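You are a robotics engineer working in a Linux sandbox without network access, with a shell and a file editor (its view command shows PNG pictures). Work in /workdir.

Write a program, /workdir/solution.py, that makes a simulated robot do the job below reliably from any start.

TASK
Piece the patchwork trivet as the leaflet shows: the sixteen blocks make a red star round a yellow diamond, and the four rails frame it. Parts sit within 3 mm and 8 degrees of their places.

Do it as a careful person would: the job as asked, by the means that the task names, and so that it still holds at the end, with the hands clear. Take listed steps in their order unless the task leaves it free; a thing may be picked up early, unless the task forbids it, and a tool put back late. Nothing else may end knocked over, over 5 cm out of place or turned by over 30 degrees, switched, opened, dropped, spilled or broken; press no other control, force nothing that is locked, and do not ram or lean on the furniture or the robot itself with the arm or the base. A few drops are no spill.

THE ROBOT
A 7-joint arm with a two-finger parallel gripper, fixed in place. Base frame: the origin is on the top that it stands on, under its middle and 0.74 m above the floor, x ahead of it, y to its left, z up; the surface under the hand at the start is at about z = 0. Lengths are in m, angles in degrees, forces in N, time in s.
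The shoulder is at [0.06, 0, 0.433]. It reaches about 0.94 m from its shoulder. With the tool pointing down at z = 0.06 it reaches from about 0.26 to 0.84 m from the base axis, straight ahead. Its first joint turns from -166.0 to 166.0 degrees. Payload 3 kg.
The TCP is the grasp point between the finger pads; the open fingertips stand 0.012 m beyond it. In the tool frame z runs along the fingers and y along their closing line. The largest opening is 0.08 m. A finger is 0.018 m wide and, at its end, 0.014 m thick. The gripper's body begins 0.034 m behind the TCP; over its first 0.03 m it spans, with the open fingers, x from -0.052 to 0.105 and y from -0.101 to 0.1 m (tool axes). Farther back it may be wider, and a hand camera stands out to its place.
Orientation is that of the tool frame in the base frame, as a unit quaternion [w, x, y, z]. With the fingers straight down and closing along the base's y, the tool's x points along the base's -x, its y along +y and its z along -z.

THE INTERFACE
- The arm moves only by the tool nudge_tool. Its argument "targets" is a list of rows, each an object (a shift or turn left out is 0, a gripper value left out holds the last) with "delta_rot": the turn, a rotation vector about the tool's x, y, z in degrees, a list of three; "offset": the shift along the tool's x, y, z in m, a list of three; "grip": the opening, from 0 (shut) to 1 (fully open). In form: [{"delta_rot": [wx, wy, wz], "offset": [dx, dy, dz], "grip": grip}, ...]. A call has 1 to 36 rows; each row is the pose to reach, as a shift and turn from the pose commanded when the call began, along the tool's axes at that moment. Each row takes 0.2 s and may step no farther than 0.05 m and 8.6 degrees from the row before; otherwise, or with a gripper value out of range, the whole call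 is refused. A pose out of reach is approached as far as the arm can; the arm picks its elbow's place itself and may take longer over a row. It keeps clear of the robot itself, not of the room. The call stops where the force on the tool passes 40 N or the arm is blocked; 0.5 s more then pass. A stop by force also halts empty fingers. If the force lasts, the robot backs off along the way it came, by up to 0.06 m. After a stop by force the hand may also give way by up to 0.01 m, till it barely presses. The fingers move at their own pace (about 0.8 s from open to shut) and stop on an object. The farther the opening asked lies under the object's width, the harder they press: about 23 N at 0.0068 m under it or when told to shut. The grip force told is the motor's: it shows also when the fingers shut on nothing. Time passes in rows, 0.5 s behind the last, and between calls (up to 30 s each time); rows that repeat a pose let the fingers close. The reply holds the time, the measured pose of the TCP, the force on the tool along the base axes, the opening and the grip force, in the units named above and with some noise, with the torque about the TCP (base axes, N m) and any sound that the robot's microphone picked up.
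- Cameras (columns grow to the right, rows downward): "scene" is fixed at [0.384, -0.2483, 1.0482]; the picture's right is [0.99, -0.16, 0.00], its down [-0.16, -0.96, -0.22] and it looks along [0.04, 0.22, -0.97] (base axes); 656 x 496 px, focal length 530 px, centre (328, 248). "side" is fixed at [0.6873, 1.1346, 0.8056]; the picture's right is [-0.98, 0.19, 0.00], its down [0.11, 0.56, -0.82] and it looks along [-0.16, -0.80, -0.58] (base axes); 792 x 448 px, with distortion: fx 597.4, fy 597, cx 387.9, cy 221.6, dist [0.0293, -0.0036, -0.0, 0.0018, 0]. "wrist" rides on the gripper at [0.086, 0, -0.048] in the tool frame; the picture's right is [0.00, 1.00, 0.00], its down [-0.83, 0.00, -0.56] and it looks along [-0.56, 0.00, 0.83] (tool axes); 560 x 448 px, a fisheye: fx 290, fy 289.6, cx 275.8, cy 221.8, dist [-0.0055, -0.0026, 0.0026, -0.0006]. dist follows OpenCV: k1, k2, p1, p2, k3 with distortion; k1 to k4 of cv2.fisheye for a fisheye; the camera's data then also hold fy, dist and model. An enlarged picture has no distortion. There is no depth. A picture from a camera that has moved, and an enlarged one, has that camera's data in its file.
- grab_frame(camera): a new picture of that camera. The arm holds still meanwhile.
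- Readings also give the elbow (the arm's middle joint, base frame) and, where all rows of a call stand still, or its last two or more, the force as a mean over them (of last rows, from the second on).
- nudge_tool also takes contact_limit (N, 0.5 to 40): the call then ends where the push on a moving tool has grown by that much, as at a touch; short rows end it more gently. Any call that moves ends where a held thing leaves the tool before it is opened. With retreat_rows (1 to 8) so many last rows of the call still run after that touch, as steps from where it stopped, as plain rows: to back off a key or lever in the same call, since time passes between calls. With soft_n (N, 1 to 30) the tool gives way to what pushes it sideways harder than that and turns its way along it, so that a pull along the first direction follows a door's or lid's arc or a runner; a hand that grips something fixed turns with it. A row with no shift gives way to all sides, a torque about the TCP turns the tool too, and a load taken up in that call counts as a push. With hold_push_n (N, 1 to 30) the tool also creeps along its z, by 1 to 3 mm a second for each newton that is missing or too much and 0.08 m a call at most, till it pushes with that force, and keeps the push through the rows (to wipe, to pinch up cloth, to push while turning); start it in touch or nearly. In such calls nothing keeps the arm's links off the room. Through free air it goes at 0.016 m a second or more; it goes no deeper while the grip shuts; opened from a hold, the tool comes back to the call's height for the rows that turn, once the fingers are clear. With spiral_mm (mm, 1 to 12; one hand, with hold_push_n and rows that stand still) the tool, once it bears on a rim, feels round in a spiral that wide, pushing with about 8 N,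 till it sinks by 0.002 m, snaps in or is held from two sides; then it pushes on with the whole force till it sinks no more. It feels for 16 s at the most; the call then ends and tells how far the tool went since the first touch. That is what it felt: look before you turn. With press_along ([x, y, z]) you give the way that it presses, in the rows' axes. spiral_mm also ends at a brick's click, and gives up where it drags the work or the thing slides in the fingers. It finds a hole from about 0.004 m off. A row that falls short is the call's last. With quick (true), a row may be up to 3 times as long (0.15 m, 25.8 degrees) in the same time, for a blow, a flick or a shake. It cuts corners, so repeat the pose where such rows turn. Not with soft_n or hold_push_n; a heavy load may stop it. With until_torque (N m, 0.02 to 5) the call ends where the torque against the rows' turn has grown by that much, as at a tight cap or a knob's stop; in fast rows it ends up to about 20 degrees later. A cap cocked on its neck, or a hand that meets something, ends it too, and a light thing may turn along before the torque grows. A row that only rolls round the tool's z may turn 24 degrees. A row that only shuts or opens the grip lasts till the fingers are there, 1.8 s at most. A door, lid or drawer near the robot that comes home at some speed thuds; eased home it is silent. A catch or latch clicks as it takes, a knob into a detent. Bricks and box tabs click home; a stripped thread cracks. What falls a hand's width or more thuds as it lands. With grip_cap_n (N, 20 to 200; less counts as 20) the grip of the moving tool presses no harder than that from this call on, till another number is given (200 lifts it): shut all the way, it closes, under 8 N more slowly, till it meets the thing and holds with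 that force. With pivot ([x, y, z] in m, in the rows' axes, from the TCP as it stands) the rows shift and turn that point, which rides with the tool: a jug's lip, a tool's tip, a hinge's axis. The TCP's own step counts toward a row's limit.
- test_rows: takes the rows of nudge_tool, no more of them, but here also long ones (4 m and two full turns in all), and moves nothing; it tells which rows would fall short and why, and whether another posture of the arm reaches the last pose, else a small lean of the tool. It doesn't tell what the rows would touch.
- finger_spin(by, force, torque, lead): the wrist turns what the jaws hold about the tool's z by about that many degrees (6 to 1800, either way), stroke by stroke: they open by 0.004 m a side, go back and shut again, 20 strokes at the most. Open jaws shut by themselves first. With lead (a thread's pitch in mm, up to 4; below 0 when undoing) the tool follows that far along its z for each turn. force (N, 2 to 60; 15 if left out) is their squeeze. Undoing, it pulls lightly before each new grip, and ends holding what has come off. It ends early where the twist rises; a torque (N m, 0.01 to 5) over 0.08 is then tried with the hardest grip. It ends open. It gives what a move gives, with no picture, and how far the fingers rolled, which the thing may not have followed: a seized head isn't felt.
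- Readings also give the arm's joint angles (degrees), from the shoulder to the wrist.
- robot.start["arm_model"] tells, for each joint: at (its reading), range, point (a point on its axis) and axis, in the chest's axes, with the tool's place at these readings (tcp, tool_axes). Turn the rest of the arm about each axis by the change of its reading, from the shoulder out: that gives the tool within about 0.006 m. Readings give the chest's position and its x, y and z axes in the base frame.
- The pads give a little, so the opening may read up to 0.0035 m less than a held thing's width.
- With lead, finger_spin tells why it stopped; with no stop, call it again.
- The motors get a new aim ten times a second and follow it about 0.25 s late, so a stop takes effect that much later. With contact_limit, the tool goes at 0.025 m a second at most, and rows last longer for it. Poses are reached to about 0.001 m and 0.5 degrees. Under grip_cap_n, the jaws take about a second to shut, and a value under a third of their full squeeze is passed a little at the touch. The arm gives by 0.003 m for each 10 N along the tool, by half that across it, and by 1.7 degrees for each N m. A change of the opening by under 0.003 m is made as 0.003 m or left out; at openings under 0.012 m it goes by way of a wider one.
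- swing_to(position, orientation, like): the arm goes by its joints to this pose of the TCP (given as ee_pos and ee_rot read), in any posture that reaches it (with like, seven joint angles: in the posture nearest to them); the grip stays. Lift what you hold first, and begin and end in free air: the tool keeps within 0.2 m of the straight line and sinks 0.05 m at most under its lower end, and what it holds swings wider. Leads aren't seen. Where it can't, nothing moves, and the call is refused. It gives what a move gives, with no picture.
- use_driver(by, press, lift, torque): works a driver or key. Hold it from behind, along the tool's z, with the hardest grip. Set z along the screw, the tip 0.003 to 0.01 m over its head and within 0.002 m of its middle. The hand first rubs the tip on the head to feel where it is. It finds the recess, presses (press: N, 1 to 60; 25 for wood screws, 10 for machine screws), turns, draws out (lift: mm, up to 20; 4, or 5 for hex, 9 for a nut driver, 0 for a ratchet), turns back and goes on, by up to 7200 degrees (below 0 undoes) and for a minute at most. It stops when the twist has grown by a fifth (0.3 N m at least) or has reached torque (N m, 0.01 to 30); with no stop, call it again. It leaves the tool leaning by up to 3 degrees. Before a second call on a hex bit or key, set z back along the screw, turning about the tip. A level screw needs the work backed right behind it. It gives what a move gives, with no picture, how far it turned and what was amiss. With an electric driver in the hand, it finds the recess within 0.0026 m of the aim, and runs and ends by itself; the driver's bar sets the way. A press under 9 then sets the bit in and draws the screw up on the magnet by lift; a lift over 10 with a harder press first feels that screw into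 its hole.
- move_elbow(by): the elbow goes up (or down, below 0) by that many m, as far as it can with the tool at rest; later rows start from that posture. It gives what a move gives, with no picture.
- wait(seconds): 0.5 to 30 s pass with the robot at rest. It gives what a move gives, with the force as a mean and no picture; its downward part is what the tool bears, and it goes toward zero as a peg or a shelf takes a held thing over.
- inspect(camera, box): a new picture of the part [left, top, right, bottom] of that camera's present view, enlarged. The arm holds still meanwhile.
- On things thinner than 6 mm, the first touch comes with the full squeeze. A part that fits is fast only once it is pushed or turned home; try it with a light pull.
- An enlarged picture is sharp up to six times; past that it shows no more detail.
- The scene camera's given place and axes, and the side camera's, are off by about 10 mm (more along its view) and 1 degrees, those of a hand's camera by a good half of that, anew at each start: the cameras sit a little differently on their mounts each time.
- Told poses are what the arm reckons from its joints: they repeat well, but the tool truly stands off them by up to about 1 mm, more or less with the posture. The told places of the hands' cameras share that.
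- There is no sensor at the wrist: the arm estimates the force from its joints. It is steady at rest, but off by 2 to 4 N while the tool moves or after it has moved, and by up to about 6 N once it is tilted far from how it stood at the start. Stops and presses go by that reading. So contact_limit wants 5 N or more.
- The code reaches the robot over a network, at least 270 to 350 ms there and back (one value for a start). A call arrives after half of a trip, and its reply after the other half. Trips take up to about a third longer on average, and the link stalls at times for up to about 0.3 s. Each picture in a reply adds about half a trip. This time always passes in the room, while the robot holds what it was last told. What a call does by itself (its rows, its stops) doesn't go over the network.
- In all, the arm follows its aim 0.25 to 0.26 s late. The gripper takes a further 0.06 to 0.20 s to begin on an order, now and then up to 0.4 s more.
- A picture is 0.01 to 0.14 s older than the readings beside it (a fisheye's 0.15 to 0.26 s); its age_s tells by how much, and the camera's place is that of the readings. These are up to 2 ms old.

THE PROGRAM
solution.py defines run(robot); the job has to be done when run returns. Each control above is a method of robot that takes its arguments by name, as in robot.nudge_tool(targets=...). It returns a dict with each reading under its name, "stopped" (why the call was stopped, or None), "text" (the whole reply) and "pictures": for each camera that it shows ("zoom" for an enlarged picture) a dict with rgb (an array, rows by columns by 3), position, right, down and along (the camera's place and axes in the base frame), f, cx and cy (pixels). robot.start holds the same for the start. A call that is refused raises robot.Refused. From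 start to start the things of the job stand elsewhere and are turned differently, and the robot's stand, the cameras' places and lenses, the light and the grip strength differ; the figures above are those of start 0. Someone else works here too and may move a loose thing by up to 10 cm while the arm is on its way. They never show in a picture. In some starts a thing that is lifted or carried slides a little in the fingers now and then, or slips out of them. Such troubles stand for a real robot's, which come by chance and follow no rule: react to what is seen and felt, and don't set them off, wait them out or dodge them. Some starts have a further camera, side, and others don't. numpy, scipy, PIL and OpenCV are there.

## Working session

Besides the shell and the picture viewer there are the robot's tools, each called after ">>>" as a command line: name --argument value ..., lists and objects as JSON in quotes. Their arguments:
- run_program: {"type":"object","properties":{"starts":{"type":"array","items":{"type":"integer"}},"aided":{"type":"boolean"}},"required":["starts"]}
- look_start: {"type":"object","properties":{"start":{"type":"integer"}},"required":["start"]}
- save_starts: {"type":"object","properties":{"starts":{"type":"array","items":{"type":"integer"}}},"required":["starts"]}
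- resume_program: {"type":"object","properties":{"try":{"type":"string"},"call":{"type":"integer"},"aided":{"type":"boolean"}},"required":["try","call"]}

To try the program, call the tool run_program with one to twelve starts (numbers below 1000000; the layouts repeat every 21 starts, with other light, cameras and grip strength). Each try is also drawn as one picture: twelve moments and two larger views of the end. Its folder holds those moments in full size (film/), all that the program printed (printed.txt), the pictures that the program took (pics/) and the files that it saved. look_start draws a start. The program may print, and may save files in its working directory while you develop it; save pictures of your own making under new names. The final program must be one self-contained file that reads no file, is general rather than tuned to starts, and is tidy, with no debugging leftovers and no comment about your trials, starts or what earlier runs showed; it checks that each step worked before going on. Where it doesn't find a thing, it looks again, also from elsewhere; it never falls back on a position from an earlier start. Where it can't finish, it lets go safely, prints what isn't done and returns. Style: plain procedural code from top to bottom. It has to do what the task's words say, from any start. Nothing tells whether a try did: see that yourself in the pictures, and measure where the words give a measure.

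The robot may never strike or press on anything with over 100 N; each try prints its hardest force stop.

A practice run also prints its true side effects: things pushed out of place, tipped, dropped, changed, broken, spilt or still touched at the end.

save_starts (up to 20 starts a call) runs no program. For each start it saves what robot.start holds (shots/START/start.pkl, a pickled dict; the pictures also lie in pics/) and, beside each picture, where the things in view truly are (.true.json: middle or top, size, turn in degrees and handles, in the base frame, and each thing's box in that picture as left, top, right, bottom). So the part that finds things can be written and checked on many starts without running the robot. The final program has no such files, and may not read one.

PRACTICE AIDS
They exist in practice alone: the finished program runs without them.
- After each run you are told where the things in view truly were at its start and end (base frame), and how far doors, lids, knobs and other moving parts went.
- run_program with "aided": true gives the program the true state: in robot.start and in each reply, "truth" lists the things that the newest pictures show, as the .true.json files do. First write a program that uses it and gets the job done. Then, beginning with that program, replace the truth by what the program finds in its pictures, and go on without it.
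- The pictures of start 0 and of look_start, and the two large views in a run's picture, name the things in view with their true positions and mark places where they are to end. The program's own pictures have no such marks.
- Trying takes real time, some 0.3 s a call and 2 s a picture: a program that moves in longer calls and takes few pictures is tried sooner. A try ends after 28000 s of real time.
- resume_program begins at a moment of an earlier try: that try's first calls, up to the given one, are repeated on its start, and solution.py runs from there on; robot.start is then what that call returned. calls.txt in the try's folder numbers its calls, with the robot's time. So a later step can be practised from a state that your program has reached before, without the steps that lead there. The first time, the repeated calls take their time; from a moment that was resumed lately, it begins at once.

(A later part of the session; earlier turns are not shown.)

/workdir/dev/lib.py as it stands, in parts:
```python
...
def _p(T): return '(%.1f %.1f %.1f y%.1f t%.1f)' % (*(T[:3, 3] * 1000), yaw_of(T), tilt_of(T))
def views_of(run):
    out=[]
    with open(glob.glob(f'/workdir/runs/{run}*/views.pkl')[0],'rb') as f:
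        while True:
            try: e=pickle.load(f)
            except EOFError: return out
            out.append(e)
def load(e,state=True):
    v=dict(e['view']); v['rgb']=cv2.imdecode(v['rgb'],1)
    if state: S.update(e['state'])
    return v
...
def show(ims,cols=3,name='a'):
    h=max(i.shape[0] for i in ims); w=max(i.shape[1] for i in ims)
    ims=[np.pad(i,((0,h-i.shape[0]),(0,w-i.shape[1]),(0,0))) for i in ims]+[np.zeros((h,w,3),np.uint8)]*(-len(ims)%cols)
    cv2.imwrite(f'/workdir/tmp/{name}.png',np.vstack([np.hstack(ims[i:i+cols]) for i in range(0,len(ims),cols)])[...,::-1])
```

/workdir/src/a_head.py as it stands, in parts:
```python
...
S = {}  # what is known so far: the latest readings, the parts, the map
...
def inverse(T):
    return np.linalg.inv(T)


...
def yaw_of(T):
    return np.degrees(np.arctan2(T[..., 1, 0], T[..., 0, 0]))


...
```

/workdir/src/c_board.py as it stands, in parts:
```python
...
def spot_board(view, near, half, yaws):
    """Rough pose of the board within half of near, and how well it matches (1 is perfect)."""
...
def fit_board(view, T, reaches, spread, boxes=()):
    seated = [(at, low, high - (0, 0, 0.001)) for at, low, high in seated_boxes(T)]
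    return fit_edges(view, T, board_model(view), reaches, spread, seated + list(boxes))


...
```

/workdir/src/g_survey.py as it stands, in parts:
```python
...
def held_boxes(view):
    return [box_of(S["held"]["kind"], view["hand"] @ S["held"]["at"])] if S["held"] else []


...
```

```bash
cd /workdir && cat src/i_seat.py; cat dev/shim.py dev/lib.py dev/ed.py dev/sum.sh
```

```text
# ---------------------------------------------------------------- room at a seat

def seating_ways(seat, board, grasps):
    """For hand poses in the part's frame: the ways down to where the fingertips just clear the neighbours' tops."""
    ways = []
    for hand in board @ seat["at"] @ grasps:
        depth = board[2, 3] + seat["at"][2, 3] - tip_height(hand)
        ways.append([raised(hand, height) for height in (0.036, 0.022 if seat["kind"] == "rail" else 0.019, depth + 0.0008)])
    return np.array(ways)


def rate_seating(seat, board, grasps):
    load = carry_all(inverse(grasps), part_points(seat["kind"], np.eye(4)))
    return rate_ways(seating_ways(seat, board, grasps), grip_widths(seat["kind"], grasps) + 0.006, load, board=board)


def seating_costs(seat, board):
    """The fine grasps, each with what it costs to seat the part with it."""
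    grasps, costs = fine_grasps(seat["kind"])
    costs = costs + rate_seating(seat, board, grasps.reshape(-1, 4, 4))[0].reshape(costs.shape)
    if len(like_turns(seat["kind"])) > 1:
        costs[:] = costs.min(0)
    return grasps.reshape(-1, 4, 4), costs.ravel()


def plan_slide(shift):
    """The best hand pose for drawing the board along by the two tall pegs at a corner, with its joint angles; or None."""
    pegs = [at for at, size in free_pegs() if size == TALL_PEG]
    hands = [S["board"] @ hand_pose((*(a + b) / 2, TIP + 0.004), np.degrees(np.arctan2(*(a - b)[::-1])) + 90)
             for a, b in itertools.permutations(pegs, 2) if np.linalg.norm(a - b) < 0.05]
    if not hands:
        return None
    ways = np.stack([raised(hands, 0.04), hands], 1)
    awkward, joints = rate_ways(ways, PEG_GRIP + 0.01)
    awkward += rate_ways(pose(shift) @ ways, PEG_GRIP + 0.01, board=pose(shift) @ S["board"])[0]
    best = awkward.argmin()
    return (hands[best], joints[best]) if np.isfinite(awkward[best]) else None


def slide_board(shift, hand, joints):
    set_grip(PEG_GRIP + 0.01)
    travel(raised(hand, 0.04), joints)
    if not board_is_there(look()):
        return find_board_again()
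    settle_at(raised(hand, 0.018))
    if not feel(hand, step=0.003) and not set_grip(PEG_GRIP - 0.008) and abs(S["opening"] - PEG_GRIP) < 0.004:
        feel(pose(shift) @ S["hand"], 18, 0.004)
        S["board"] = pose((*(S["hand"] - hand)[:2, 3], 0)) @ S["board"]
    set_grip(PEG_GRIP + 0.01)
    move(raised(S["hand"], 0.04))
    find_board_again()


def make_room(needy):
    """Slide the board a little if that gives the hand more room at these seats; it stays within 45 mm of where it stood."""
    def awkwardness(seat, board):
        return np.clip(seating_costs(seat, board)[1].min() - 2, 0, 20)

    needy = sorted(needy, key=lambda seat: -awkwardness(seat, S["board"]))
    rim = box_points((-BOARD_HALF, -BOARD_HALF, 0), (BOARD_HALF, BOARD_HALF, 0), 0.01)
    best = sum(awkwardness(seat, S["board"]) for seat in needy) - 1, None
    for length, angle in itertools.product((0.015, 0.025, 0.035, 0.044), range(0, 360, 15)):
        shift = carry(S["home"] @ spin(angle), (length, 0, 0)) - S["board"][:3, 3]
        board = pose(shift) @ S["board"]
        points = carry(board, rim)
        room = min(low_distance(points, loose_boxes()).min(), tall_distance(points).min() + 0.003, stand_distance(points).min())
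        new = np.abs(carry(inverse(S["home"]), points)[:, :2]).max(1) > BOARD_HALF + 0.008
        cost = 40 * np.linalg.norm(shift) + min((S["heights"][map_cell(points[new])] > MAT_THICK * 0.6).sum() / 3, 6)
        for seat in needy:
            cost += awkwardness(seat, board) if room > 0.002 and cost < best[0] else np.inf
        if cost < best[0] and (plan := plan_slide(shift)):
            best = cost, (shift, *plan)
    if best[1]:
        slide_board(*best[1])


# ---------------------------------------------------------------- choosing a part

def easiest(parts, grasps, costs, limit):
    """The part that is easiest to take, if any costs less than the limit."""
    best = None
    for part in parts:
        plan = plan_pick(part, grasps, costs)
        if plan and plan["cost"] < limit:
            best, limit = part, plan["cost"] - 0.3
        if limit < 1:
            break
    return best


def clear_the_way():
    """Move a part that lies on the board, or one by the robot's stand that the growing trivet would wall in."""
    for part in sorted(S["parts"], key=lambda part: radius_of(part["at"][:3, 3])):
        cramped = radius_of(part["at"][:3, 3]) < 0.2 and part.get("tries", 0) < 2
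        if cramped:
            part["tries"] = part.get("tries", 0) + 1
            grasps, costs = fine_grasps(part["kind"])
            cramped = not easiest([part], grasps.reshape(-1, 4, 4), costs.ravel(), 3)
        if over_board(part["kind"], part["at"]):
            find_board_again()
            if "eye" in part and is_seated(part):
                forget(part)
                return True
        if (cramped or over_board(part["kind"], part["at"])) and move_out(part):
            return True
    return False


def fetch(seat):
    """Take a part for the seat. One that cannot be taken suitably is first moved to where it can."""
    kind = seat["kind"]
    grasps, costs = seating_costs(seat, S["board"])
    needy = [other for other in S["seats"] if other is seat or other["kind"] == kind == "rail" and not other["filled"]]
    if seat.setdefault("slides", 0) < 3 and any(seating_costs(other, S["board"])[1].min() > 4 for other in needy):
        seat["slides"] += 1
        make_room(needy)
        grasps, costs = seating_costs(seat, S["board"])
    if not np.isfinite(costs.min()):
        raise RuntimeError("the hand has no room at the seat")
    if not count_loose(kind, "blank"):
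        search_everywhere(kind)
    parts = sorted((part for part in S["parts"] if part["kind"] == kind), key=lambda part: apart(part["at"], S["board"]))
    costs = np.where(costs < costs.min() + 2.6, costs - costs.min(), np.inf)
    part = easiest(parts, grasps, costs, 5)
    if part:
        pick(part, grasps, costs)
        return
    parts += [part for part in S["parts"] if part["kind"] == "blank"]
    crowd = [other for other in S["parts"] if any(0 < apart(other["at"], part["at"]) < 0.08 for part in parts)]
    if not any(move_out(part) for part in parts + crowd):
        for part in parts:
            forget(part)
        raise RuntimeError("no such part can be reached" if parts else "no such part is to be seen")


# ---------------------------------------------------------------- seating a part

def plan_seating(seat):
    """The best way to seat the part as it is held, and the joint angles at its start; None if there is none."""
    grasps = np.array([spin(turn) @ inverse(S["held"]["at"]) for turn in like_turns(seat["kind"])])
    awkward, joints = rate_seating(seat, S["board"], grasps)
    best = (awkward + np.abs(joints - S["joints"]).max(1) / 300).argmin()
    return (seating_ways(seat, S["board"], grasps)[best], joints[best]) if np.isfinite(awkward[best]) else None


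def settle_at(hand):
    """Move to the pose and correct what is left over."""
    for attempt in range(4):
        stopped = move(hand)
        if stopped:
            raise RuntimeError(stopped)
        if apart(S["hand"], hand) < 0.0005 and abs(wrap(yaw_of(S["hand"]) - yaw_of(hand))) < 0.3:
            return


def sink_swaying(height):
    """Let the hand down to this height in small circles, so that the part finds its pegs."""
    shares = np.linspace(0, 1, 36)[1:]
    sway = SWAY * np.interp(shares, (0, 0.1, 0.75, 0.95), (0, 1, 1, 0)) * np.exp(10j * np.pi * shares)
    drop = (height - S["hand"][2, 3]) * shares
    return move(*(pose(shift) @ S["hand"] for shift in zip(sway.real, sway.imag, drop)), contact_limit=12)


def lower_onto_seat(seat):
    """Carry the part over its seat, measure both from there and let it down. Returns whether it got there."""
    looked, misses = False, 0
    for attempt in range(10):
        plan = plan_seating(seat)
        if plan is None:
            return False
        (hover, low, deepest), joints = plan
        if not nearly_at(hover):
            travel(hover, joints)
            looked = False
        if not looked:
            if not measure_grip():
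                return False
            looked = board_is_there(look())
            if not looked:
                find_board_again()
            continue
        settle_at(low)
        if seat["kind"] == "rail" or misses:
            stopped = sink_swaying(deepest[2, 3])
        else:
            stopped = feel(raised(S["hand"], deepest[2, 3] - S["hand"][2, 3]), 8, 0.003)
        if not holding() or not stopped or S["hand"][2, 3] < deepest[2, 3] + 0.001:
            return True
        move(hover)
        looked, misses = False, misses + 1
        if misses == 2:
            break
    return False


def press_home(seat):
    """Press on the part with the shut fingers; the height of the touch tells whether it is seated.

    One that has caught on its peg or on a neighbour is rubbed round until it drops.
    """
    top = S["level"] + seat["at"][2, 3]
    set_grip(0)
    feel(raised(S["hand"], top + 0.005 - tip_height(S["hand"])), step=0.005)
    height = touch_down(top - 0.004, 9)
    if height is not None and top + 0.0015 < height < top + 0.009:
        note(S["robot"].nudge_tool(targets=[{"offset": [0, 0, 0]}] * 5, hold_push_n=10, spiral_mm=5,
                                   press_along=(-S["hand"][2, :3]).tolist()))
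        move(raised(S["hand"], 0.005))
        height = touch_down(top - 0.004, 9)
    move(raised(S["hand"], 0.05))
    return height is not None and abs(height - top) < 0.0015


def let_go(seat):
    """Let the part drop home. Returns whether it sits there."""
    set_grip(2 * half_size(seat["kind"])[1] + 0.007)
    S["held"] = None
    move(raised(S["hand"], 0.018))
    return press_home(seat)


def recover():
    """After trouble: get the hand up, and look for a part that it has lost."""
    note(S["robot"].wait(seconds=0.5))
    lost = S["held"] if not holding() else None
    if lost:
        S["held"] = None
    where = S["hand"][:3, 3].copy()
    if room_along([S["joints"], S["joints"]]) < 0 or where[2] < 0.06:
        move(raised(S["hand"], 0.03))
    if lost:
        search_near(where, lost["kind"])


def try_to_fill(seat):
    """One step towards filling the seat. Returns whether its part now sits there."""
    if S["held"]:
        measure_grip()
        set_aside()
    if clear_the_way():
        return False
    fetch(seat)
    if not S["held"]:
        return False
    if not lower_onto_seat(seat):
        set_aside()
        return False
    if let_go(seat):
        return True
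    find_board_again()
    search_near((S["board"] @ seat["at"])[:3, 3], seat["kind"])
    return False


def fill(seat):
    """Bring a part to the seat, trying again after whatever goes wrong."""
    troubles, recovered = 0, True
    for attempt in range(24):
        try:
            if not recovered:
                recovered = True
                recover()
            seat["filled"] = try_to_fill(seat)
        except (RuntimeError, S["robot"].Refused) as trouble:
            print(f"Trouble with a {seat['kind']} part: {trouble}")
            troubles, recovered = troubles + 1, False
        if seat["filled"] or troubles > 5:
            break
    S["shunned"].clear()


# ---------------------------------------------------------------- the job

def shows_part(view, seat):
    at = S["board"] @ seat["at"]
    if seat["kind"] == "rail":
        colour = colour_at(view, at, np.array([(x, 0, 0) for x in np.linspace(-0.06, 0.06, 9)]))
        return colour is not None and ratio(colour, 0, 1) > 0.03
    kind, seen = name_block(view, at)
    return kind == seat["kind"] and np.allclose(seen, at)


def check_trivet():
    """Look the trivet over, and feel where the pictures leave a doubt. A seat that fails counts as empty again."""
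    doubtful, yaw = [seat for seat in S["seats"] if seat["filled"]], None
    for attempt in range(3):
        view = view_from_above(S["board"][:3, 3], 0.24, 0.16, yaw)
        if view is None or not board_is_there(view):
            find_board_again()
            continue
        doubtful, yaw = [seat for seat in doubtful if not shows_part(view, seat)], yaw_of(view["hand"])
        if not doubtful:
            return
    for seat in doubtful:
        above = carry(S["board"] @ seat["at"], (0, 0.005 * (seat["kind"] == "rail"), 0.04))
        if go_to_best([hand_pose(above, yaw_of(S["board"]) + turn) for turn in range(0, 360, 90)], 0):
            seat["filled"] = press_home(seat)


def piece_trivet():
    survey()
    for attempt in range(3):
        for seat in S["seats"]:
            blocks_missing = any(not other["filled"] and other["kind"] != "rail" for other in S["seats"])
            if not seat["filled"] and not (seat["kind"] == "rail" and blocks_missing):
                fill(seat)
        if S["held"] and holding():
            set_aside()
        check_trivet()
        if all(seat["filled"] for seat in S["seats"]):
            return


def withdraw():
    """Put down whatever is still held, and take the hand up."""
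    if S["held"] and holding():
        feel(raised(S["hand"], 0.003 - tip_height(S["hand"])), step=0.004)
        release()
    move(raised(S["hand"], max(0.0, 0.14 - S["hand"][2, 3])))


def run(robot):
    begin(robot)
    try:
        piece_trivet()
    except (RuntimeError, robot.Refused) as trouble:
        print(f"Giving up: {trouble}")
    withdraw()
    missing = [f"{number} ({seat['kind']})" for number, seat in enumerate(S["seats"], 1) if not seat["filled"]]
    print("Not done: no part at seats " + ", ".join(missing) if missing else "The trivet is pieced.")


# ---- development shim
import pickle as _pk, time as _tm, traceback as _tb
np.set_printoptions(precision=1, suppress=True, linewidth=170)
_OUT = open('out.txt', 'w'); _LOG = []; _T0 = _tm.time()
def say(*a): print('%4.0f|%5.0f' % (_tm.time() - _T0, S.get('clock', 0)), *a, file=_OUT, flush=True)
def _p(T): return '(%.1f %.1f %.1f y%.1f t%.1f)' % (*(T[:3, 3] * 1000), yaw_of(T), tilt_of(T))
_note, _look, _travel = note, look, travel
def note(reply):
    r = _note(reply); S['clock'] = reply['clock']; S['force'] = reply['ft_force']
    if r and 'by as much as was asked' not in r: say('STOPPED', r[:200], _p(S['hand']), reply['ft_force'])
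    if reply.get('sound'): say('SOUND', reply['sound'])
    return r
def _state():
    import copy
    return copy.deepcopy({k: S[k] for k in ('mount', 'level', 'seats', 'parts', 'held', 'board', 'calibrated', 'joints', 'hand', 'opening', 'shift') if k in S})
def look(*a):
    v = _look(*a); v['n'] = len(_LOG)
    _LOG.append(None)
    with open('views.pkl', 'ab') as f:
        _pk.dump(dict(view={k: (cv2.imencode('.png', x)[1] if k == 'rgb' else x) for k, x in v.items()}, args=a, state=_state(), by=_tb.extract_stack()[-2].name), f)
    return v
def travel(goal, joints):
    t = _tm.time()
    try: _travel(goal, joints)
    except Exception as e:
        say('travel failed', e, _p(goal), joints.round()); raise
    if np.abs(S['joints'] - joints).max() > 15: say('posture differs', joints.round(), S['joints'].round())
def _wrap(name, before=None, after=None):
    f = globals()[name]
    def g(*a, **k):
        if before: say(name, before(*a, **k))
        try: r = f(*a, **k)
        except Exception as e:
            say(name, 'raised', repr(e)[:300]); raise
        if after: say(name, '->', after(r, *a, **k))
        return r
    globals()[name] = g
def _g(T): return '(%.1f %.1f %.1f r%s)' % (*(T[:3, 3] * 1000), rotation_of(pose(turn=(180, 0, 0)) @ T).round(1))
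def _parts(): return ' '.join(p['kind'][:2] + '(%.0f %.0f %.0f)' % tuple(p['at'][:3, 3] * 1000) for p in S['parts'])
def _dump(name):
    import copy
    _pk.dump({k: v for k, v in S.items() if k != 'robot'}, open(name, 'wb'))
_wrap('survey', None, lambda r: (_dump('S.pkl'), _p(S['board']), '%.4f' % S['level'], len(S['parts']), _parts())[1:])
_wrap('fill', lambda s: ('=========', [x is s for x in S['seats']].index(True), s['kind']))
_wrap('pick', lambda p, *a: (p['kind'], _p(p['at'])), lambda r, *a: (r, round(S['opening'], 4), _p(S['hand']), S['held'] and _g(S['held']['at'])))
_wrap('look_at_part', None, lambda r, p: (r, 'v%d' % (len(_LOG) - 1), _p(p['at']), '%.2f' % p['doubt']))
_wrap('measure_grip', lambda: _g(S['held']['at']), lambda r: (bool(r), 'v%d' % (len(_LOG) - 1), _g(S['held']['at'])))
_wrap('close_on', None, lambda r, p, plan: (r, _p(p['at'])))
_wrap('turn_over', lambda: '')
_wrap('move_out', lambda p: (p['kind'], _p(p['at'])))
_wrap('board_is_there', None, lambda r, v: (r, 'v%d' % v['n'], _p(S['board'])))
_wrap('lower_onto_seat', None, lambda r, s: (r, _p(S['hand']), S['held'] and _p(inverse(S['board'] @ s['at']) @ S['hand'] @ S['held']['at'])))
_wrap('touch_down', None, lambda r, *a: r and round(r * 1000, 1))
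_wrap('let_go', None, lambda r, s: (r, 'v%d' % (len(_LOG) - 1)) if not r or s['kind']=='rail' else r)
_wrap('swing')
_wrap('check_trivet', None, lambda r: ('v%d' % (len(_LOG) - 1), [int(s['filled']) for s in S['seats']]))
_wrap('set_aside', lambda *a: _p(S['hand']), lambda r, *a: (_p(S['hand']), S['parts'][-1]['kind'], _p(S['parts'][-1]['at'])))
_wrap('make_room', lambda s: [round(seating_costs(x, S['board'])[1].min(), 1) for x in s], lambda r, *a: _p(S['board']))
_wrap('slide_board', lambda s, h, j: (s * 1000, _p(h)))
_wrap('search_near', lambda p, *k: (k, np.array(p) * 1000), lambda r, p, *a: ('v%d' % (len(_LOG) - 1), [q['kind'] + _p(q['at']) for q in S['parts'] if apart(q['at'], pose(p)) < .13 and 'eye' in q][::-1][:3]))
_wrap('search_everywhere', lambda k: k, lambda r, *a: _parts())
_wrap('find_board_again', lambda: '', lambda r: _p(S['board']))
_wrap('recover', lambda: _p(S['hand']))
_wrap('fetch')
_run = run
def run(robot):
    try: _run(robot)
    except Exception:
        say(_tb.format_exc()); raise
    finally:
        _dump('Send.pkl')
    say('END')
import pickle,time,sys,json,glob
sys.path.insert(0,'/workdir')
exec(''.join(open(f).read() for f in sorted(glob.glob('/workdir/src/[a-z]_*.py'))))
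np.set_printoptions(precision=1,suppress=True,linewidth=200)
def _p(T): return '(%.1f %.1f %.1f y%.1f t%.1f)' % (*(T[:3, 3] * 1000), yaw_of(T), tilt_of(T))
def views_of(run):
    out=[]
    with open(glob.glob(f'/workdir/runs/{run}*/views.pkl')[0],'rb') as f:
        while True:
            try: e=pickle.load(f)
            except EOFError: return out
            out.append(e)
def load(e,state=True):
    v=dict(e['view']); v['rgb']=cv2.imdecode(v['rgb'],1)
    if state: S.update(e['state'])
    return v
def start(st):
    class R:
        start=pickle.load(open(f'/workdir/shots/{st%21}/start.pkl','rb'))
        Refused=KeyError
    begin(R)
def truth(st):
    T={}
    for f in glob.glob(f'/workdir/shots/{st%21}/pics/*.true.json'):
        for t in json.load(open(f))['things']: T[tuple(t['centre'])]=t
    return list(T.values())
def dots(im,v,P,c=(0,255,0),r=1):
    for u in project(v,P):
        if np.abs(u).max()<5000: cv2.circle(im,(int(round(u[0]*8)),int(round(u[1]*8))),r*6,c,-1,cv2.LINE_AA,3)
def wire(im,v,T,low,high,c=(0,255,0)):
    P=box_points(low,high,.002); P=P[(np.isclose(P,low)|np.isclose(P,high)).sum(1)>1]
    dots(im,v,carry(T,P),c)
def show(ims,cols=3,name='a'):
    h=max(i.shape[0] for i in ims); w=max(i.shape[1] for i in ims)
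    ims=[np.pad(i,((0,h-i.shape[0]),(0,w-i.shape[1]),(0,0))) for i in ims]+[np.zeros((h,w,3),np.uint8)]*(-len(ims)%cols)
    cv2.imwrite(f'/workdir/tmp/{name}.png',np.vstack([np.hstack(ims[i:i+cols]) for i in range(0,len(ims),cols)])[...,::-1])
def sub(f,a,b,new):
    f='/workdir/'+f; s=open(f).read(); i=s.index(a); j=s.index(b,i) if b else len(s); open(f,'w').write(s[:i]+new+s[j:])
def rep(f,a,b):
    f='/workdir/'+f; s=open(f).read(); assert s.count(a)==1,(f,a,s.count(a)); open(f,'w').write(s.replace(a,b))
#!/bin/bash
# unusual events of a run
for d in /workdir/runs/$1*; do echo "## $d: $(grep -c '=====' $d/out.txt) fills, $(tail -1 $d/out.txt)"; 
awk '/=====/{h=$0; next} /raised|STOPPED|SOUND|False|search_|set_aside|make_room|slide|recover|find_board|failed|differs|Traceback|File|Error|check_trivet/{if(h!=""){print h; h=""} print}' $d/out.txt | cut -c1-${2:-170} | head -${3:-60}; done
```

```bash
cd /workdir && tail -40 runs/017_start25/out.txt | cut -c1-200; cat > dev/t41.py <<'E'
exec(open('/workdir/dev/lib.py').read())
V=views_of(sys.argv[1])
ims=[]
for n in map(int,sys.argv[2:]):
    v=load(V[n]); print(n,V[n]['by'],v['rgb'].shape,_p(S['board']),[int(s['filled']) for s in S['seats']])
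    ims.append(v['rgb'])
show(ims)
E
python dev/t41.py 017_start25 110 113 116 117 118 119
```

```text
1241| 1110 lower_onto_seat -> (True, '(455.3 -11.4 40.3 y140.4 t2.3)', '(0.4 -0.4 8.2 y179.7 t0.5)')
1259| 1118 touch_down -> 25.5
1265| 1120 let_go -> (np.False_, 'v115')
1265| 1120 find_board_again 
1279| 1137 find_board_again raised RuntimeError('the board is lost')
1279| 1137 recover (513.7 68.4 209.2 y-120.1 t20.0)
1281| 1139 search_everywhere rail
1281| 1139 find_board_again 
1295| 1155 find_board_again raised RuntimeError('the board is lost')
1295| 1155 search_everywhere raised RuntimeError('the board is lost')
1295| 1155 fetch raised RuntimeError('the board is lost')
1295| 1155 recover (512.0 72.2 209.2 y-179.9 t19.9)
1297| 1157 search_everywhere rail
1297| 1157 find_board_again 
1311| 1172 find_board_again raised RuntimeError('the board is lost')
1311| 1172 search_everywhere raised RuntimeError('the board is lost')
1311| 1172 fetch raised RuntimeError('the board is lost')
1311| 1172 recover (513.7 75.6 208.8 y120.2 t19.9)
1312| 1175 search_everywhere rail
1312| 1175 find_board_again 
1328| 1192 find_board_again raised RuntimeError('the board is lost')
1328| 1192 search_everywhere raised RuntimeError('the board is lost')
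1328| 1192 fetch raised RuntimeError('the board is lost')
1328| 1192 recover (512.6 74.0 208.8 y149.8 t19.8)
1329| 1194 search_everywhere rail
1329| 1194 find_board_again 
1343| 1209 find_board_again raised RuntimeError('the board is lost')
1343| 1209 search_everywhere raised RuntimeError('the board is lost')
1343| 1209 fetch raised RuntimeError('the board is lost')
1343| 1209 recover (513.9 67.8 209.2 y-119.7 t20.2)
1344| 1211 search_everywhere rail
1344| 1211 find_board_again 
1358| 1227 find_board_again raised RuntimeError('the board is lost')
1358| 1227 search_everywhere raised RuntimeError('the board is lost')
1358| 1227 fetch raised RuntimeError('the board is lost')
1360| 1229 board_is_there -> (False, 'v152', '(516.0 72.1 11.8 y-129.7 t0.0)')
1360| 1229 find_board_again 
1375| 1245 find_board_again raised RuntimeError('the board is lost')
1375| 1245 check_trivet raised RuntimeError('the board is lost')
1375| 1247 END
110 measure_grip (560, 560, 3) (516.3 72.2 11.8 y-129.8 t0.0) [1, 1, 1, 1, 1, 1, 1, 1, 1, 1, 1, 1, 1, 1, 1, 1, 1, 1, 1, 0]
113 measure_grip (560, 560, 3) (516.1 72.1 11.8 y-129.7 t0.0) [1, 1, 1, 1, 1, 1, 1, 1, 1, 1, 1, 1, 1, 1, 1, 1, 1, 1, 1, 0]
116 view_from_above (560, 560, 3) (516.0 72.1 11.8 y-129.7 t0.0) [1, 1, 1, 1, 1, 1, 1, 1, 1, 1, 1, 1, 1, 1, 1, 1, 1, 1, 1, 0]
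117 view_from_above (560, 560, 3) (516.0 72.1 11.8 y-129.7 t0.0) [1, 1, 1, 1, 1, 1, 1, 1, 1, 1, 1, 1, 1, 1, 1, 1, 1, 1, 1, 0]
118 view_from_above (560, 560, 3) (516.0 72.1 11.8 y-129.7 t0.0) [1, 1, 1, 1, 1, 1, 1, 1, 1, 1, 1, 1, 1, 1, 1, 1, 1, 1, 1, 0]
119 view_from_above (560, 560, 3) (516.0 72.1 11.8 y-129.7 t0.0) [1, 1, 1, 1, 1, 1, 1, 1, 1, 1, 1, 1, 1, 1, 1, 1, 1, 1, 1, 0]
```

View /workdir/tmp/a.png

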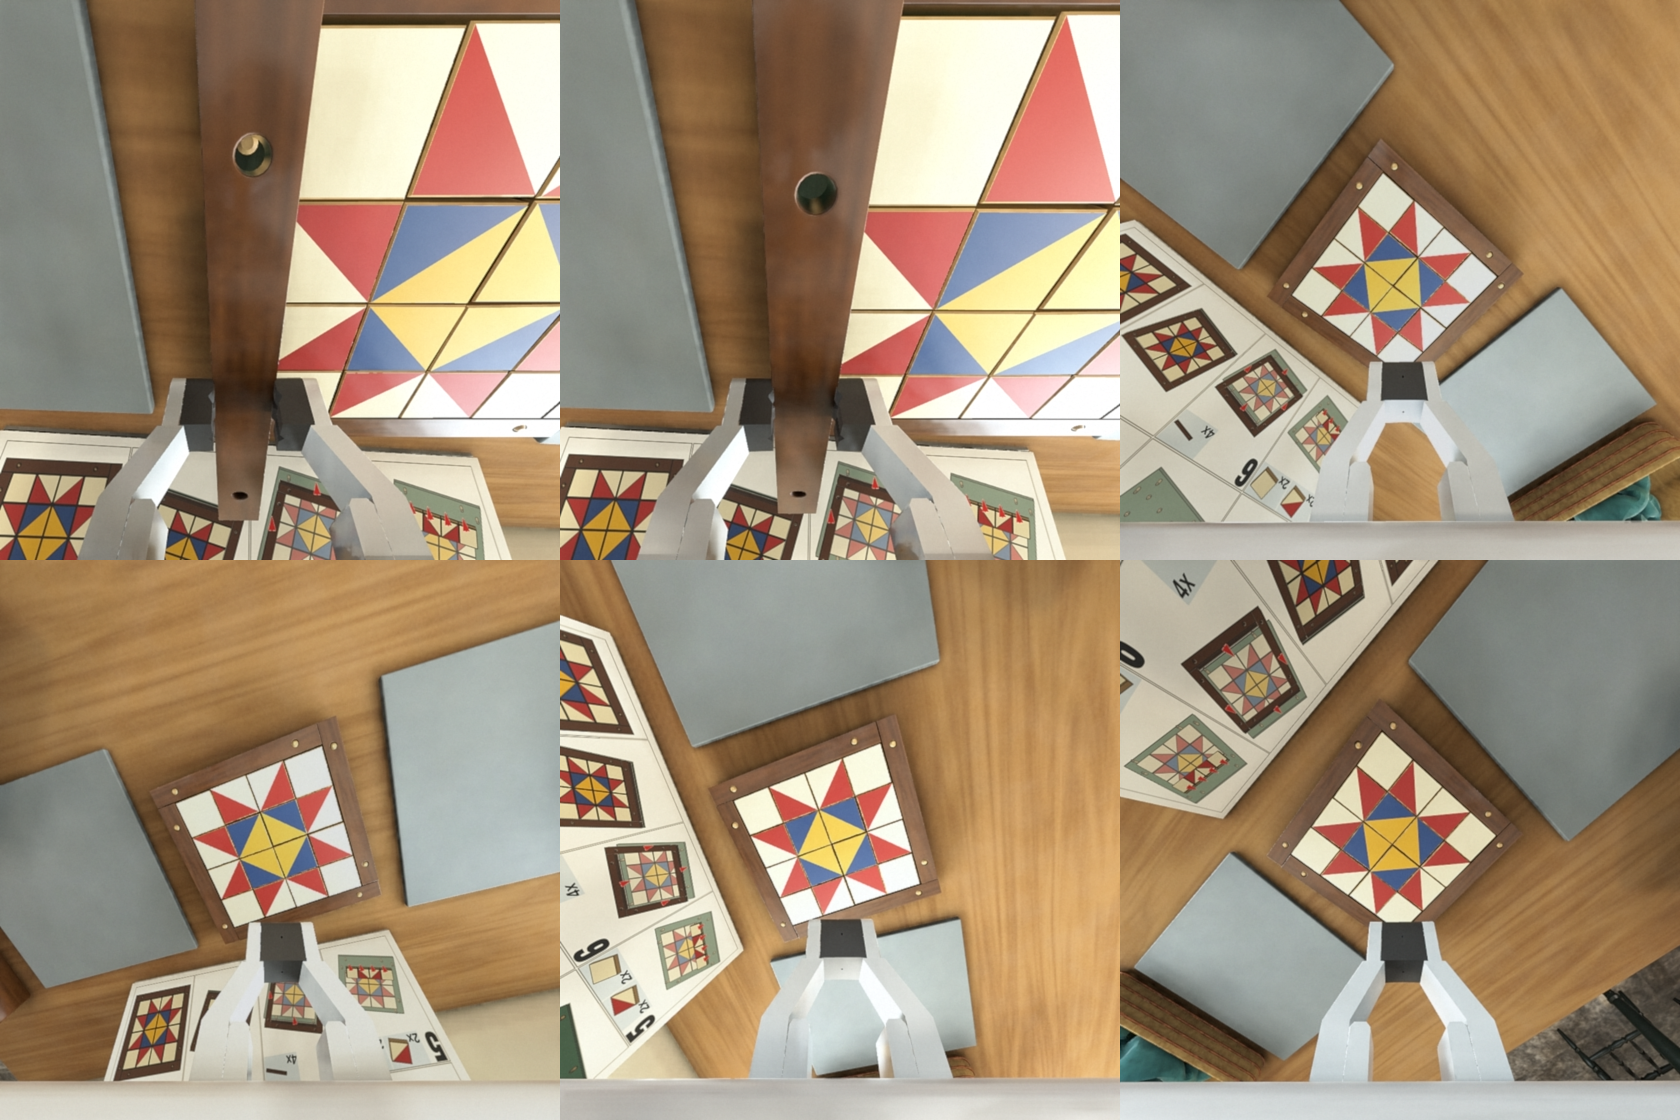

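```bash
cd /workdir && cat > dev/t42.py <<'E'
exec(open('/workdir/dev/lib.py').read())
for run in sys.argv[1:]:
    V=views_of(run)
    print(run,len(V))
    for n,e in enumerate(V):
        if e['by']=='view_from_above' and n>25 and (n<122 or n>150):
            v=load(e)
            if 'board' not in S: continue
            b,score=spot_board(v,S['board'][:3,3],0.13,yaw_of(S['board'])+np.arange(-36,37,3))
            b2,share=fit_board(v,b,(0.007,0.004,0.002,0.0015),(0.006,0.006,0.0003,0.1,0.1,3),held_boxes(v))
            print(n,sum(s['filled'] for s in S['seats']),'%.2f %.2f'%(score,share),_p(inverse(S['board'])@b),_p(inverse(S['board'])@b2))
E
python dev/t42.py 017_start25 016_start0 016_start7
```

```text
017_start25 159
42 7 0.04 0.04 (-153.6 -15.4 0.0 y-3.0 t0.0) (-153.6 -16.1 -0.0 y-3.8 t0.0)
47 8 0.46 0.97 (0.0 0.0 0.0 y-0.0 t0.0) (0.4 -0.0 0.0 y0.0 t0.1)
55 10 0.00 0.00 (197.8 -9.5 0.0 y-36.0 t0.0) (197.8 -9.5 0.0 y-36.0 t0.0)
77 16 0.29 0.78 (-5.7 0.3 0.0 y3.0 t0.0) (-3.6 3.6 -0.5 y2.3 t0.2)
78 16 0.40 0.91 (-2.7 3.0 0.0 y3.0 t0.0) (-3.3 3.3 -0.2 y2.4 t0.1)
79 16 0.45 0.91 (0.0 0.0 0.0 y0.0 t0.0) (-0.6 -0.2 -0.2 y0.1 t0.0)
90 17 0.36 0.93 (0.0 0.0 0.0 y0.0 t0.0) (-0.8 -0.4 0.1 y-0.3 t0.1)
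116 19 0.28 0.60 (-2.6 3.1 0.0 y-0.0 t0.0) (-0.5 0.7 0.0 y0.1 t0.0)
117 19 0.34 0.52 (0.5 5.6 0.0 y-0.0 t0.0) (-0.8 0.9 0.0 y0.3 t0.0)
118 19 0.26 0.60 (-2.6 3.1 0.0 y-0.0 t0.0) (-0.3 0.9 0.0 y0.0 t0.0)
119 19 0.34 0.60 (-3.1 -2.6 0.0 y-0.0 t0.0) (0.0 1.0 -0.0 y-0.0 t0.0)
120 19 0.28 0.60 (-2.6 3.1 0.0 y-0.0 t0.0) (-0.3 0.6 0.0 y0.2 t0.0)
121 19 0.28 0.59 (-5.6 0.5 0.0 y-0.0 t0.0) (-0.2 0.9 0.0 y0.0 t0.0)
151 19 0.29 0.60 (-2.6 3.1 0.0 y-0.0 t0.0) (-0.4 0.9 0.0 y0.0 t0.0)
152 19 0.31 0.47 (-2.6 3.1 0.0 y-0.0 t0.0) (-0.6 0.7 0.1 y0.3 t0.0)
153 19 0.28 0.60 (-2.6 3.1 0.0 y-0.0 t0.0) (-0.2 0.8 -0.0 y0.1 t0.0)
154 19 0.28 0.59 (-5.6 0.5 0.0 y-0.0 t0.0) (-0.3 0.9 0.0 y0.0 t0.0)
155 19 0.32 0.50 (0.5 5.6 0.0 y-0.0 t0.0) (-0.3 0.8 0.0 y0.2 t0.0)
156 19 0.26 0.60 (-2.6 3.1 0.0 y-0.0 t0.0) (-0.1 0.7 0.0 y0.1 t0.0)
157 19 0.32 0.50 (0.5 5.6 0.0 y-0.0 t0.0) (-0.7 0.5 0.0 y0.3 t0.0)
158 19 0.28 0.59 (-3.1 -2.6 0.0 y-0.0 t0.0) (-0.1 0.7 -0.0 y-0.0 t0.0)
016_start0 274
51 9 0.00 0.00 (-159.3 3.3 0.0 y-15.0 t0.0) (-159.3 3.3 0.0 y-15.0 t0.0)
68 14 0.06 0.96 (-4.9 6.3 0.0 y0.0 t0.0) (0.2 0.7 0.0 y0.2 t0.0)
90 16 0.33 0.88 (0.7 5.6 0.0 y0.0 t0.0) (-0.2 0.5 -0.4 y0.0 t0.1)
91 16 0.34 0.83 (3.2 2.4 0.0 y0.0 t0.0) (0.1 0.4 -0.6 y-0.0 t0.1)
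92 16 0.34 0.90 (0.7 5.6 0.0 y0.0 t0.0) (-0.2 1.1 -0.3 y0.1 t0.1)
94 16 0.49 0.97 (3.2 2.4 0.0 y0.0 t0.0) (0.3 0.3 -0.5 y-0.0 t0.1)
99 16 0.29 0.91 (2.4 -3.2 0.0 y0.0 t0.0) (0.0 0.1 -0.1 y-0.1 t0.1)
100 16 0.34 0.81 (-3.2 -2.4 0.0 y0.0 t0.0) (0.5 0.3 -0.3 y-0.1 t0.1)
102 16 0.49 0.94 (3.2 2.4 0.0 y0.0 t0.0) (0.8 0.1 -0.5 y-0.0 t0.0)
103 16 0.41 0.89 (3.2 2.4 0.0 y0.0 t0.0) (0.5 0.1 -0.1 y0.1 t0.1)
105 16 0.43 0.95 (0.0 0.0 0.0 y0.0 t0.0) (0.6 -0.3 -0.2 y-0.0 t0.1)
106 16 0.49 0.86 (0.0 0.0 0.0 y0.0 t0.0) (0.6 -0.8 -0.5 y0.1 t0.1)
115 16 0.33 0.85 (0.7 5.6 0.0 y0.0 t0.0) (0.0 0.8 -0.4 y0.0 t0.1)
170 19 0.43 0.81 (5.6 -0.8 0.0 y0.0 t0.0) (-0.4 0.5 0.2 y-0.2 t0.0)
171 19 0.32 0.94 (0.0 0.0 0.0 y-0.0 t0.0) (0.2 -0.4 -0.1 y-0.1 t0.1)
215 19 0.28 0.59 (8.8 1.7 0.0 y0.0 t0.0) (6.6 7.8 -0.0 y0.5 t0.0)
219 19 0.29 0.57 (8.8 1.7 0.0 y0.0 t0.0) (6.6 7.8 -0.0 y0.5 t0.0)
222 19 0.34 1.00 (0.0 -0.0 0.0 y0.0 t0.0) (-0.8 -0.2 -0.2 y0.2 t0.1)
223 19 0.44 0.90 (-2.4 3.2 0.0 y-0.0 t0.0) (0.3 0.3 -0.1 y0.1 t0.0)
267 19 0.26 0.58 (8.8 1.7 0.0 y0.0 t0.0) (7.4 8.3 -0.0 y0.3 t0.0)
272 19 0.34 1.00 (0.0 0.0 0.0 y0.0 t0.0) (-0.2 -0.3 -0.1 y-0.0 t0.1)
273 19 0.44 0.90 (-2.4 3.2 0.0 y-0.0 t0.0) (0.6 0.1 -0.1 y0.0 t0.0)
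016_start7 268
28 2 0.82 0.95 (-0.0 0.0 0.0 y0.0 t0.0) (-0.5 0.3 -0.3 y0.1 t0.1)
31 2 0.77 0.94 (-0.0 0.0 0.0 y0.0 t0.0) (-0.1 0.2 -0.0 y0.1 t0.0)
76 16 0.43 0.92 (15.7 36.1 0.0 y0.0 t0.0) (16.6 31.8 -0.3 y0.1 t0.1)
77 16 0.41 0.83 (-0.0 0.0 0.0 y-0.0 t0.0) (0.6 0.4 -0.4 y0.0 t0.1)
78 16 0.43 0.93 (15.8 36.1 0.0 y0.0 t0.0) (16.8 31.5 -0.5 y-0.0 t0.1)
79 16 0.42 0.86 (-0.0 0.0 0.0 y0.0 t0.0) (0.1 0.3 -0.4 y-0.2 t0.1)
101 16 0.33 0.85 (0.2 5.7 0.0 y-0.0 t0.0) (-1.0 0.2 -0.6 y0.1 t0.1)
103 16 0.46 0.92 (2.9 2.7 0.0 y-0.0 t0.0) (0.2 0.1 -0.6 y0.2 t0.1)
104 16 0.37 0.86 (2.9 2.7 0.0 y-0.0 t0.0) (-0.0 -0.0 -0.6 y0.3 t0.1)
105 16 0.47 0.88 (2.9 2.7 0.0 y-0.0 t0.0) (0.1 0.2 -0.2 y0.0 t0.1)
107 16 0.36 0.83 (-0.0 0.0 0.0 y-0.0 t0.0) (0.9 -0.8 -0.4 y0.3 t0.1)
110 16 0.39 0.89 (0.2 5.7 0.0 y-0.0 t0.0) (0.3 0.3 -0.3 y0.2 t0.1)
112 16 0.39 0.89 (0.2 5.7 0.0 y-0.0 t0.0) (0.0 0.1 -0.3 y0.2 t0.1)
116 16 0.47 0.92 (-0.0 0.0 0.0 y-0.0 t0.0) (0.0 0.3 -0.6 y0.1 t0.1)
118 16 0.46 0.88 (2.9 2.7 0.0 y-0.0 t0.0) (0.2 -0.1 -0.5 y0.1 t0.1)
119 16 0.45 0.80 (-0.0 0.0 0.0 y-0.0 t0.0) (0.1 0.0 -0.6 y-0.0 t0.1)
120 16 0.47 0.91 (2.9 2.7 0.0 y-0.0 t0.0) (-0.1 0.3 -0.5 y0.4 t0.0)
160 18 0.30 0.27 (3.5 14.0 0.0 y-0.0 t0.0) (8.1 11.6 0.0 y0.5 t0.0)
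171 18 0.29 0.33 (6.2 11.0 0.0 y-0.0 t0.0) (9.5 10.4 -0.0 y-0.2 t0.0)
188 18 0.30 0.25 (3.5 14.0 0.0 y-0.0 t0.0) (7.4 10.4 0.0 y0.6 t0.0)
228 18 0.36 0.70 (5.6 -0.3 0.0 y0.0 t0.0) (-1.1 1.0 -0.3 y-0.0 t0.1)
266 19 0.33 0.92 (2.7 -3.0 0.0 y-0.0 t0.0) (-0.2 0.0 -0.4 y0.0 t0.0)
267 19 0.33 0.93 (2.7 -3.0 0.0 y-0.0 t0.0) (-0.1 -0.0 -0.4 y0.0 t0.0)
```

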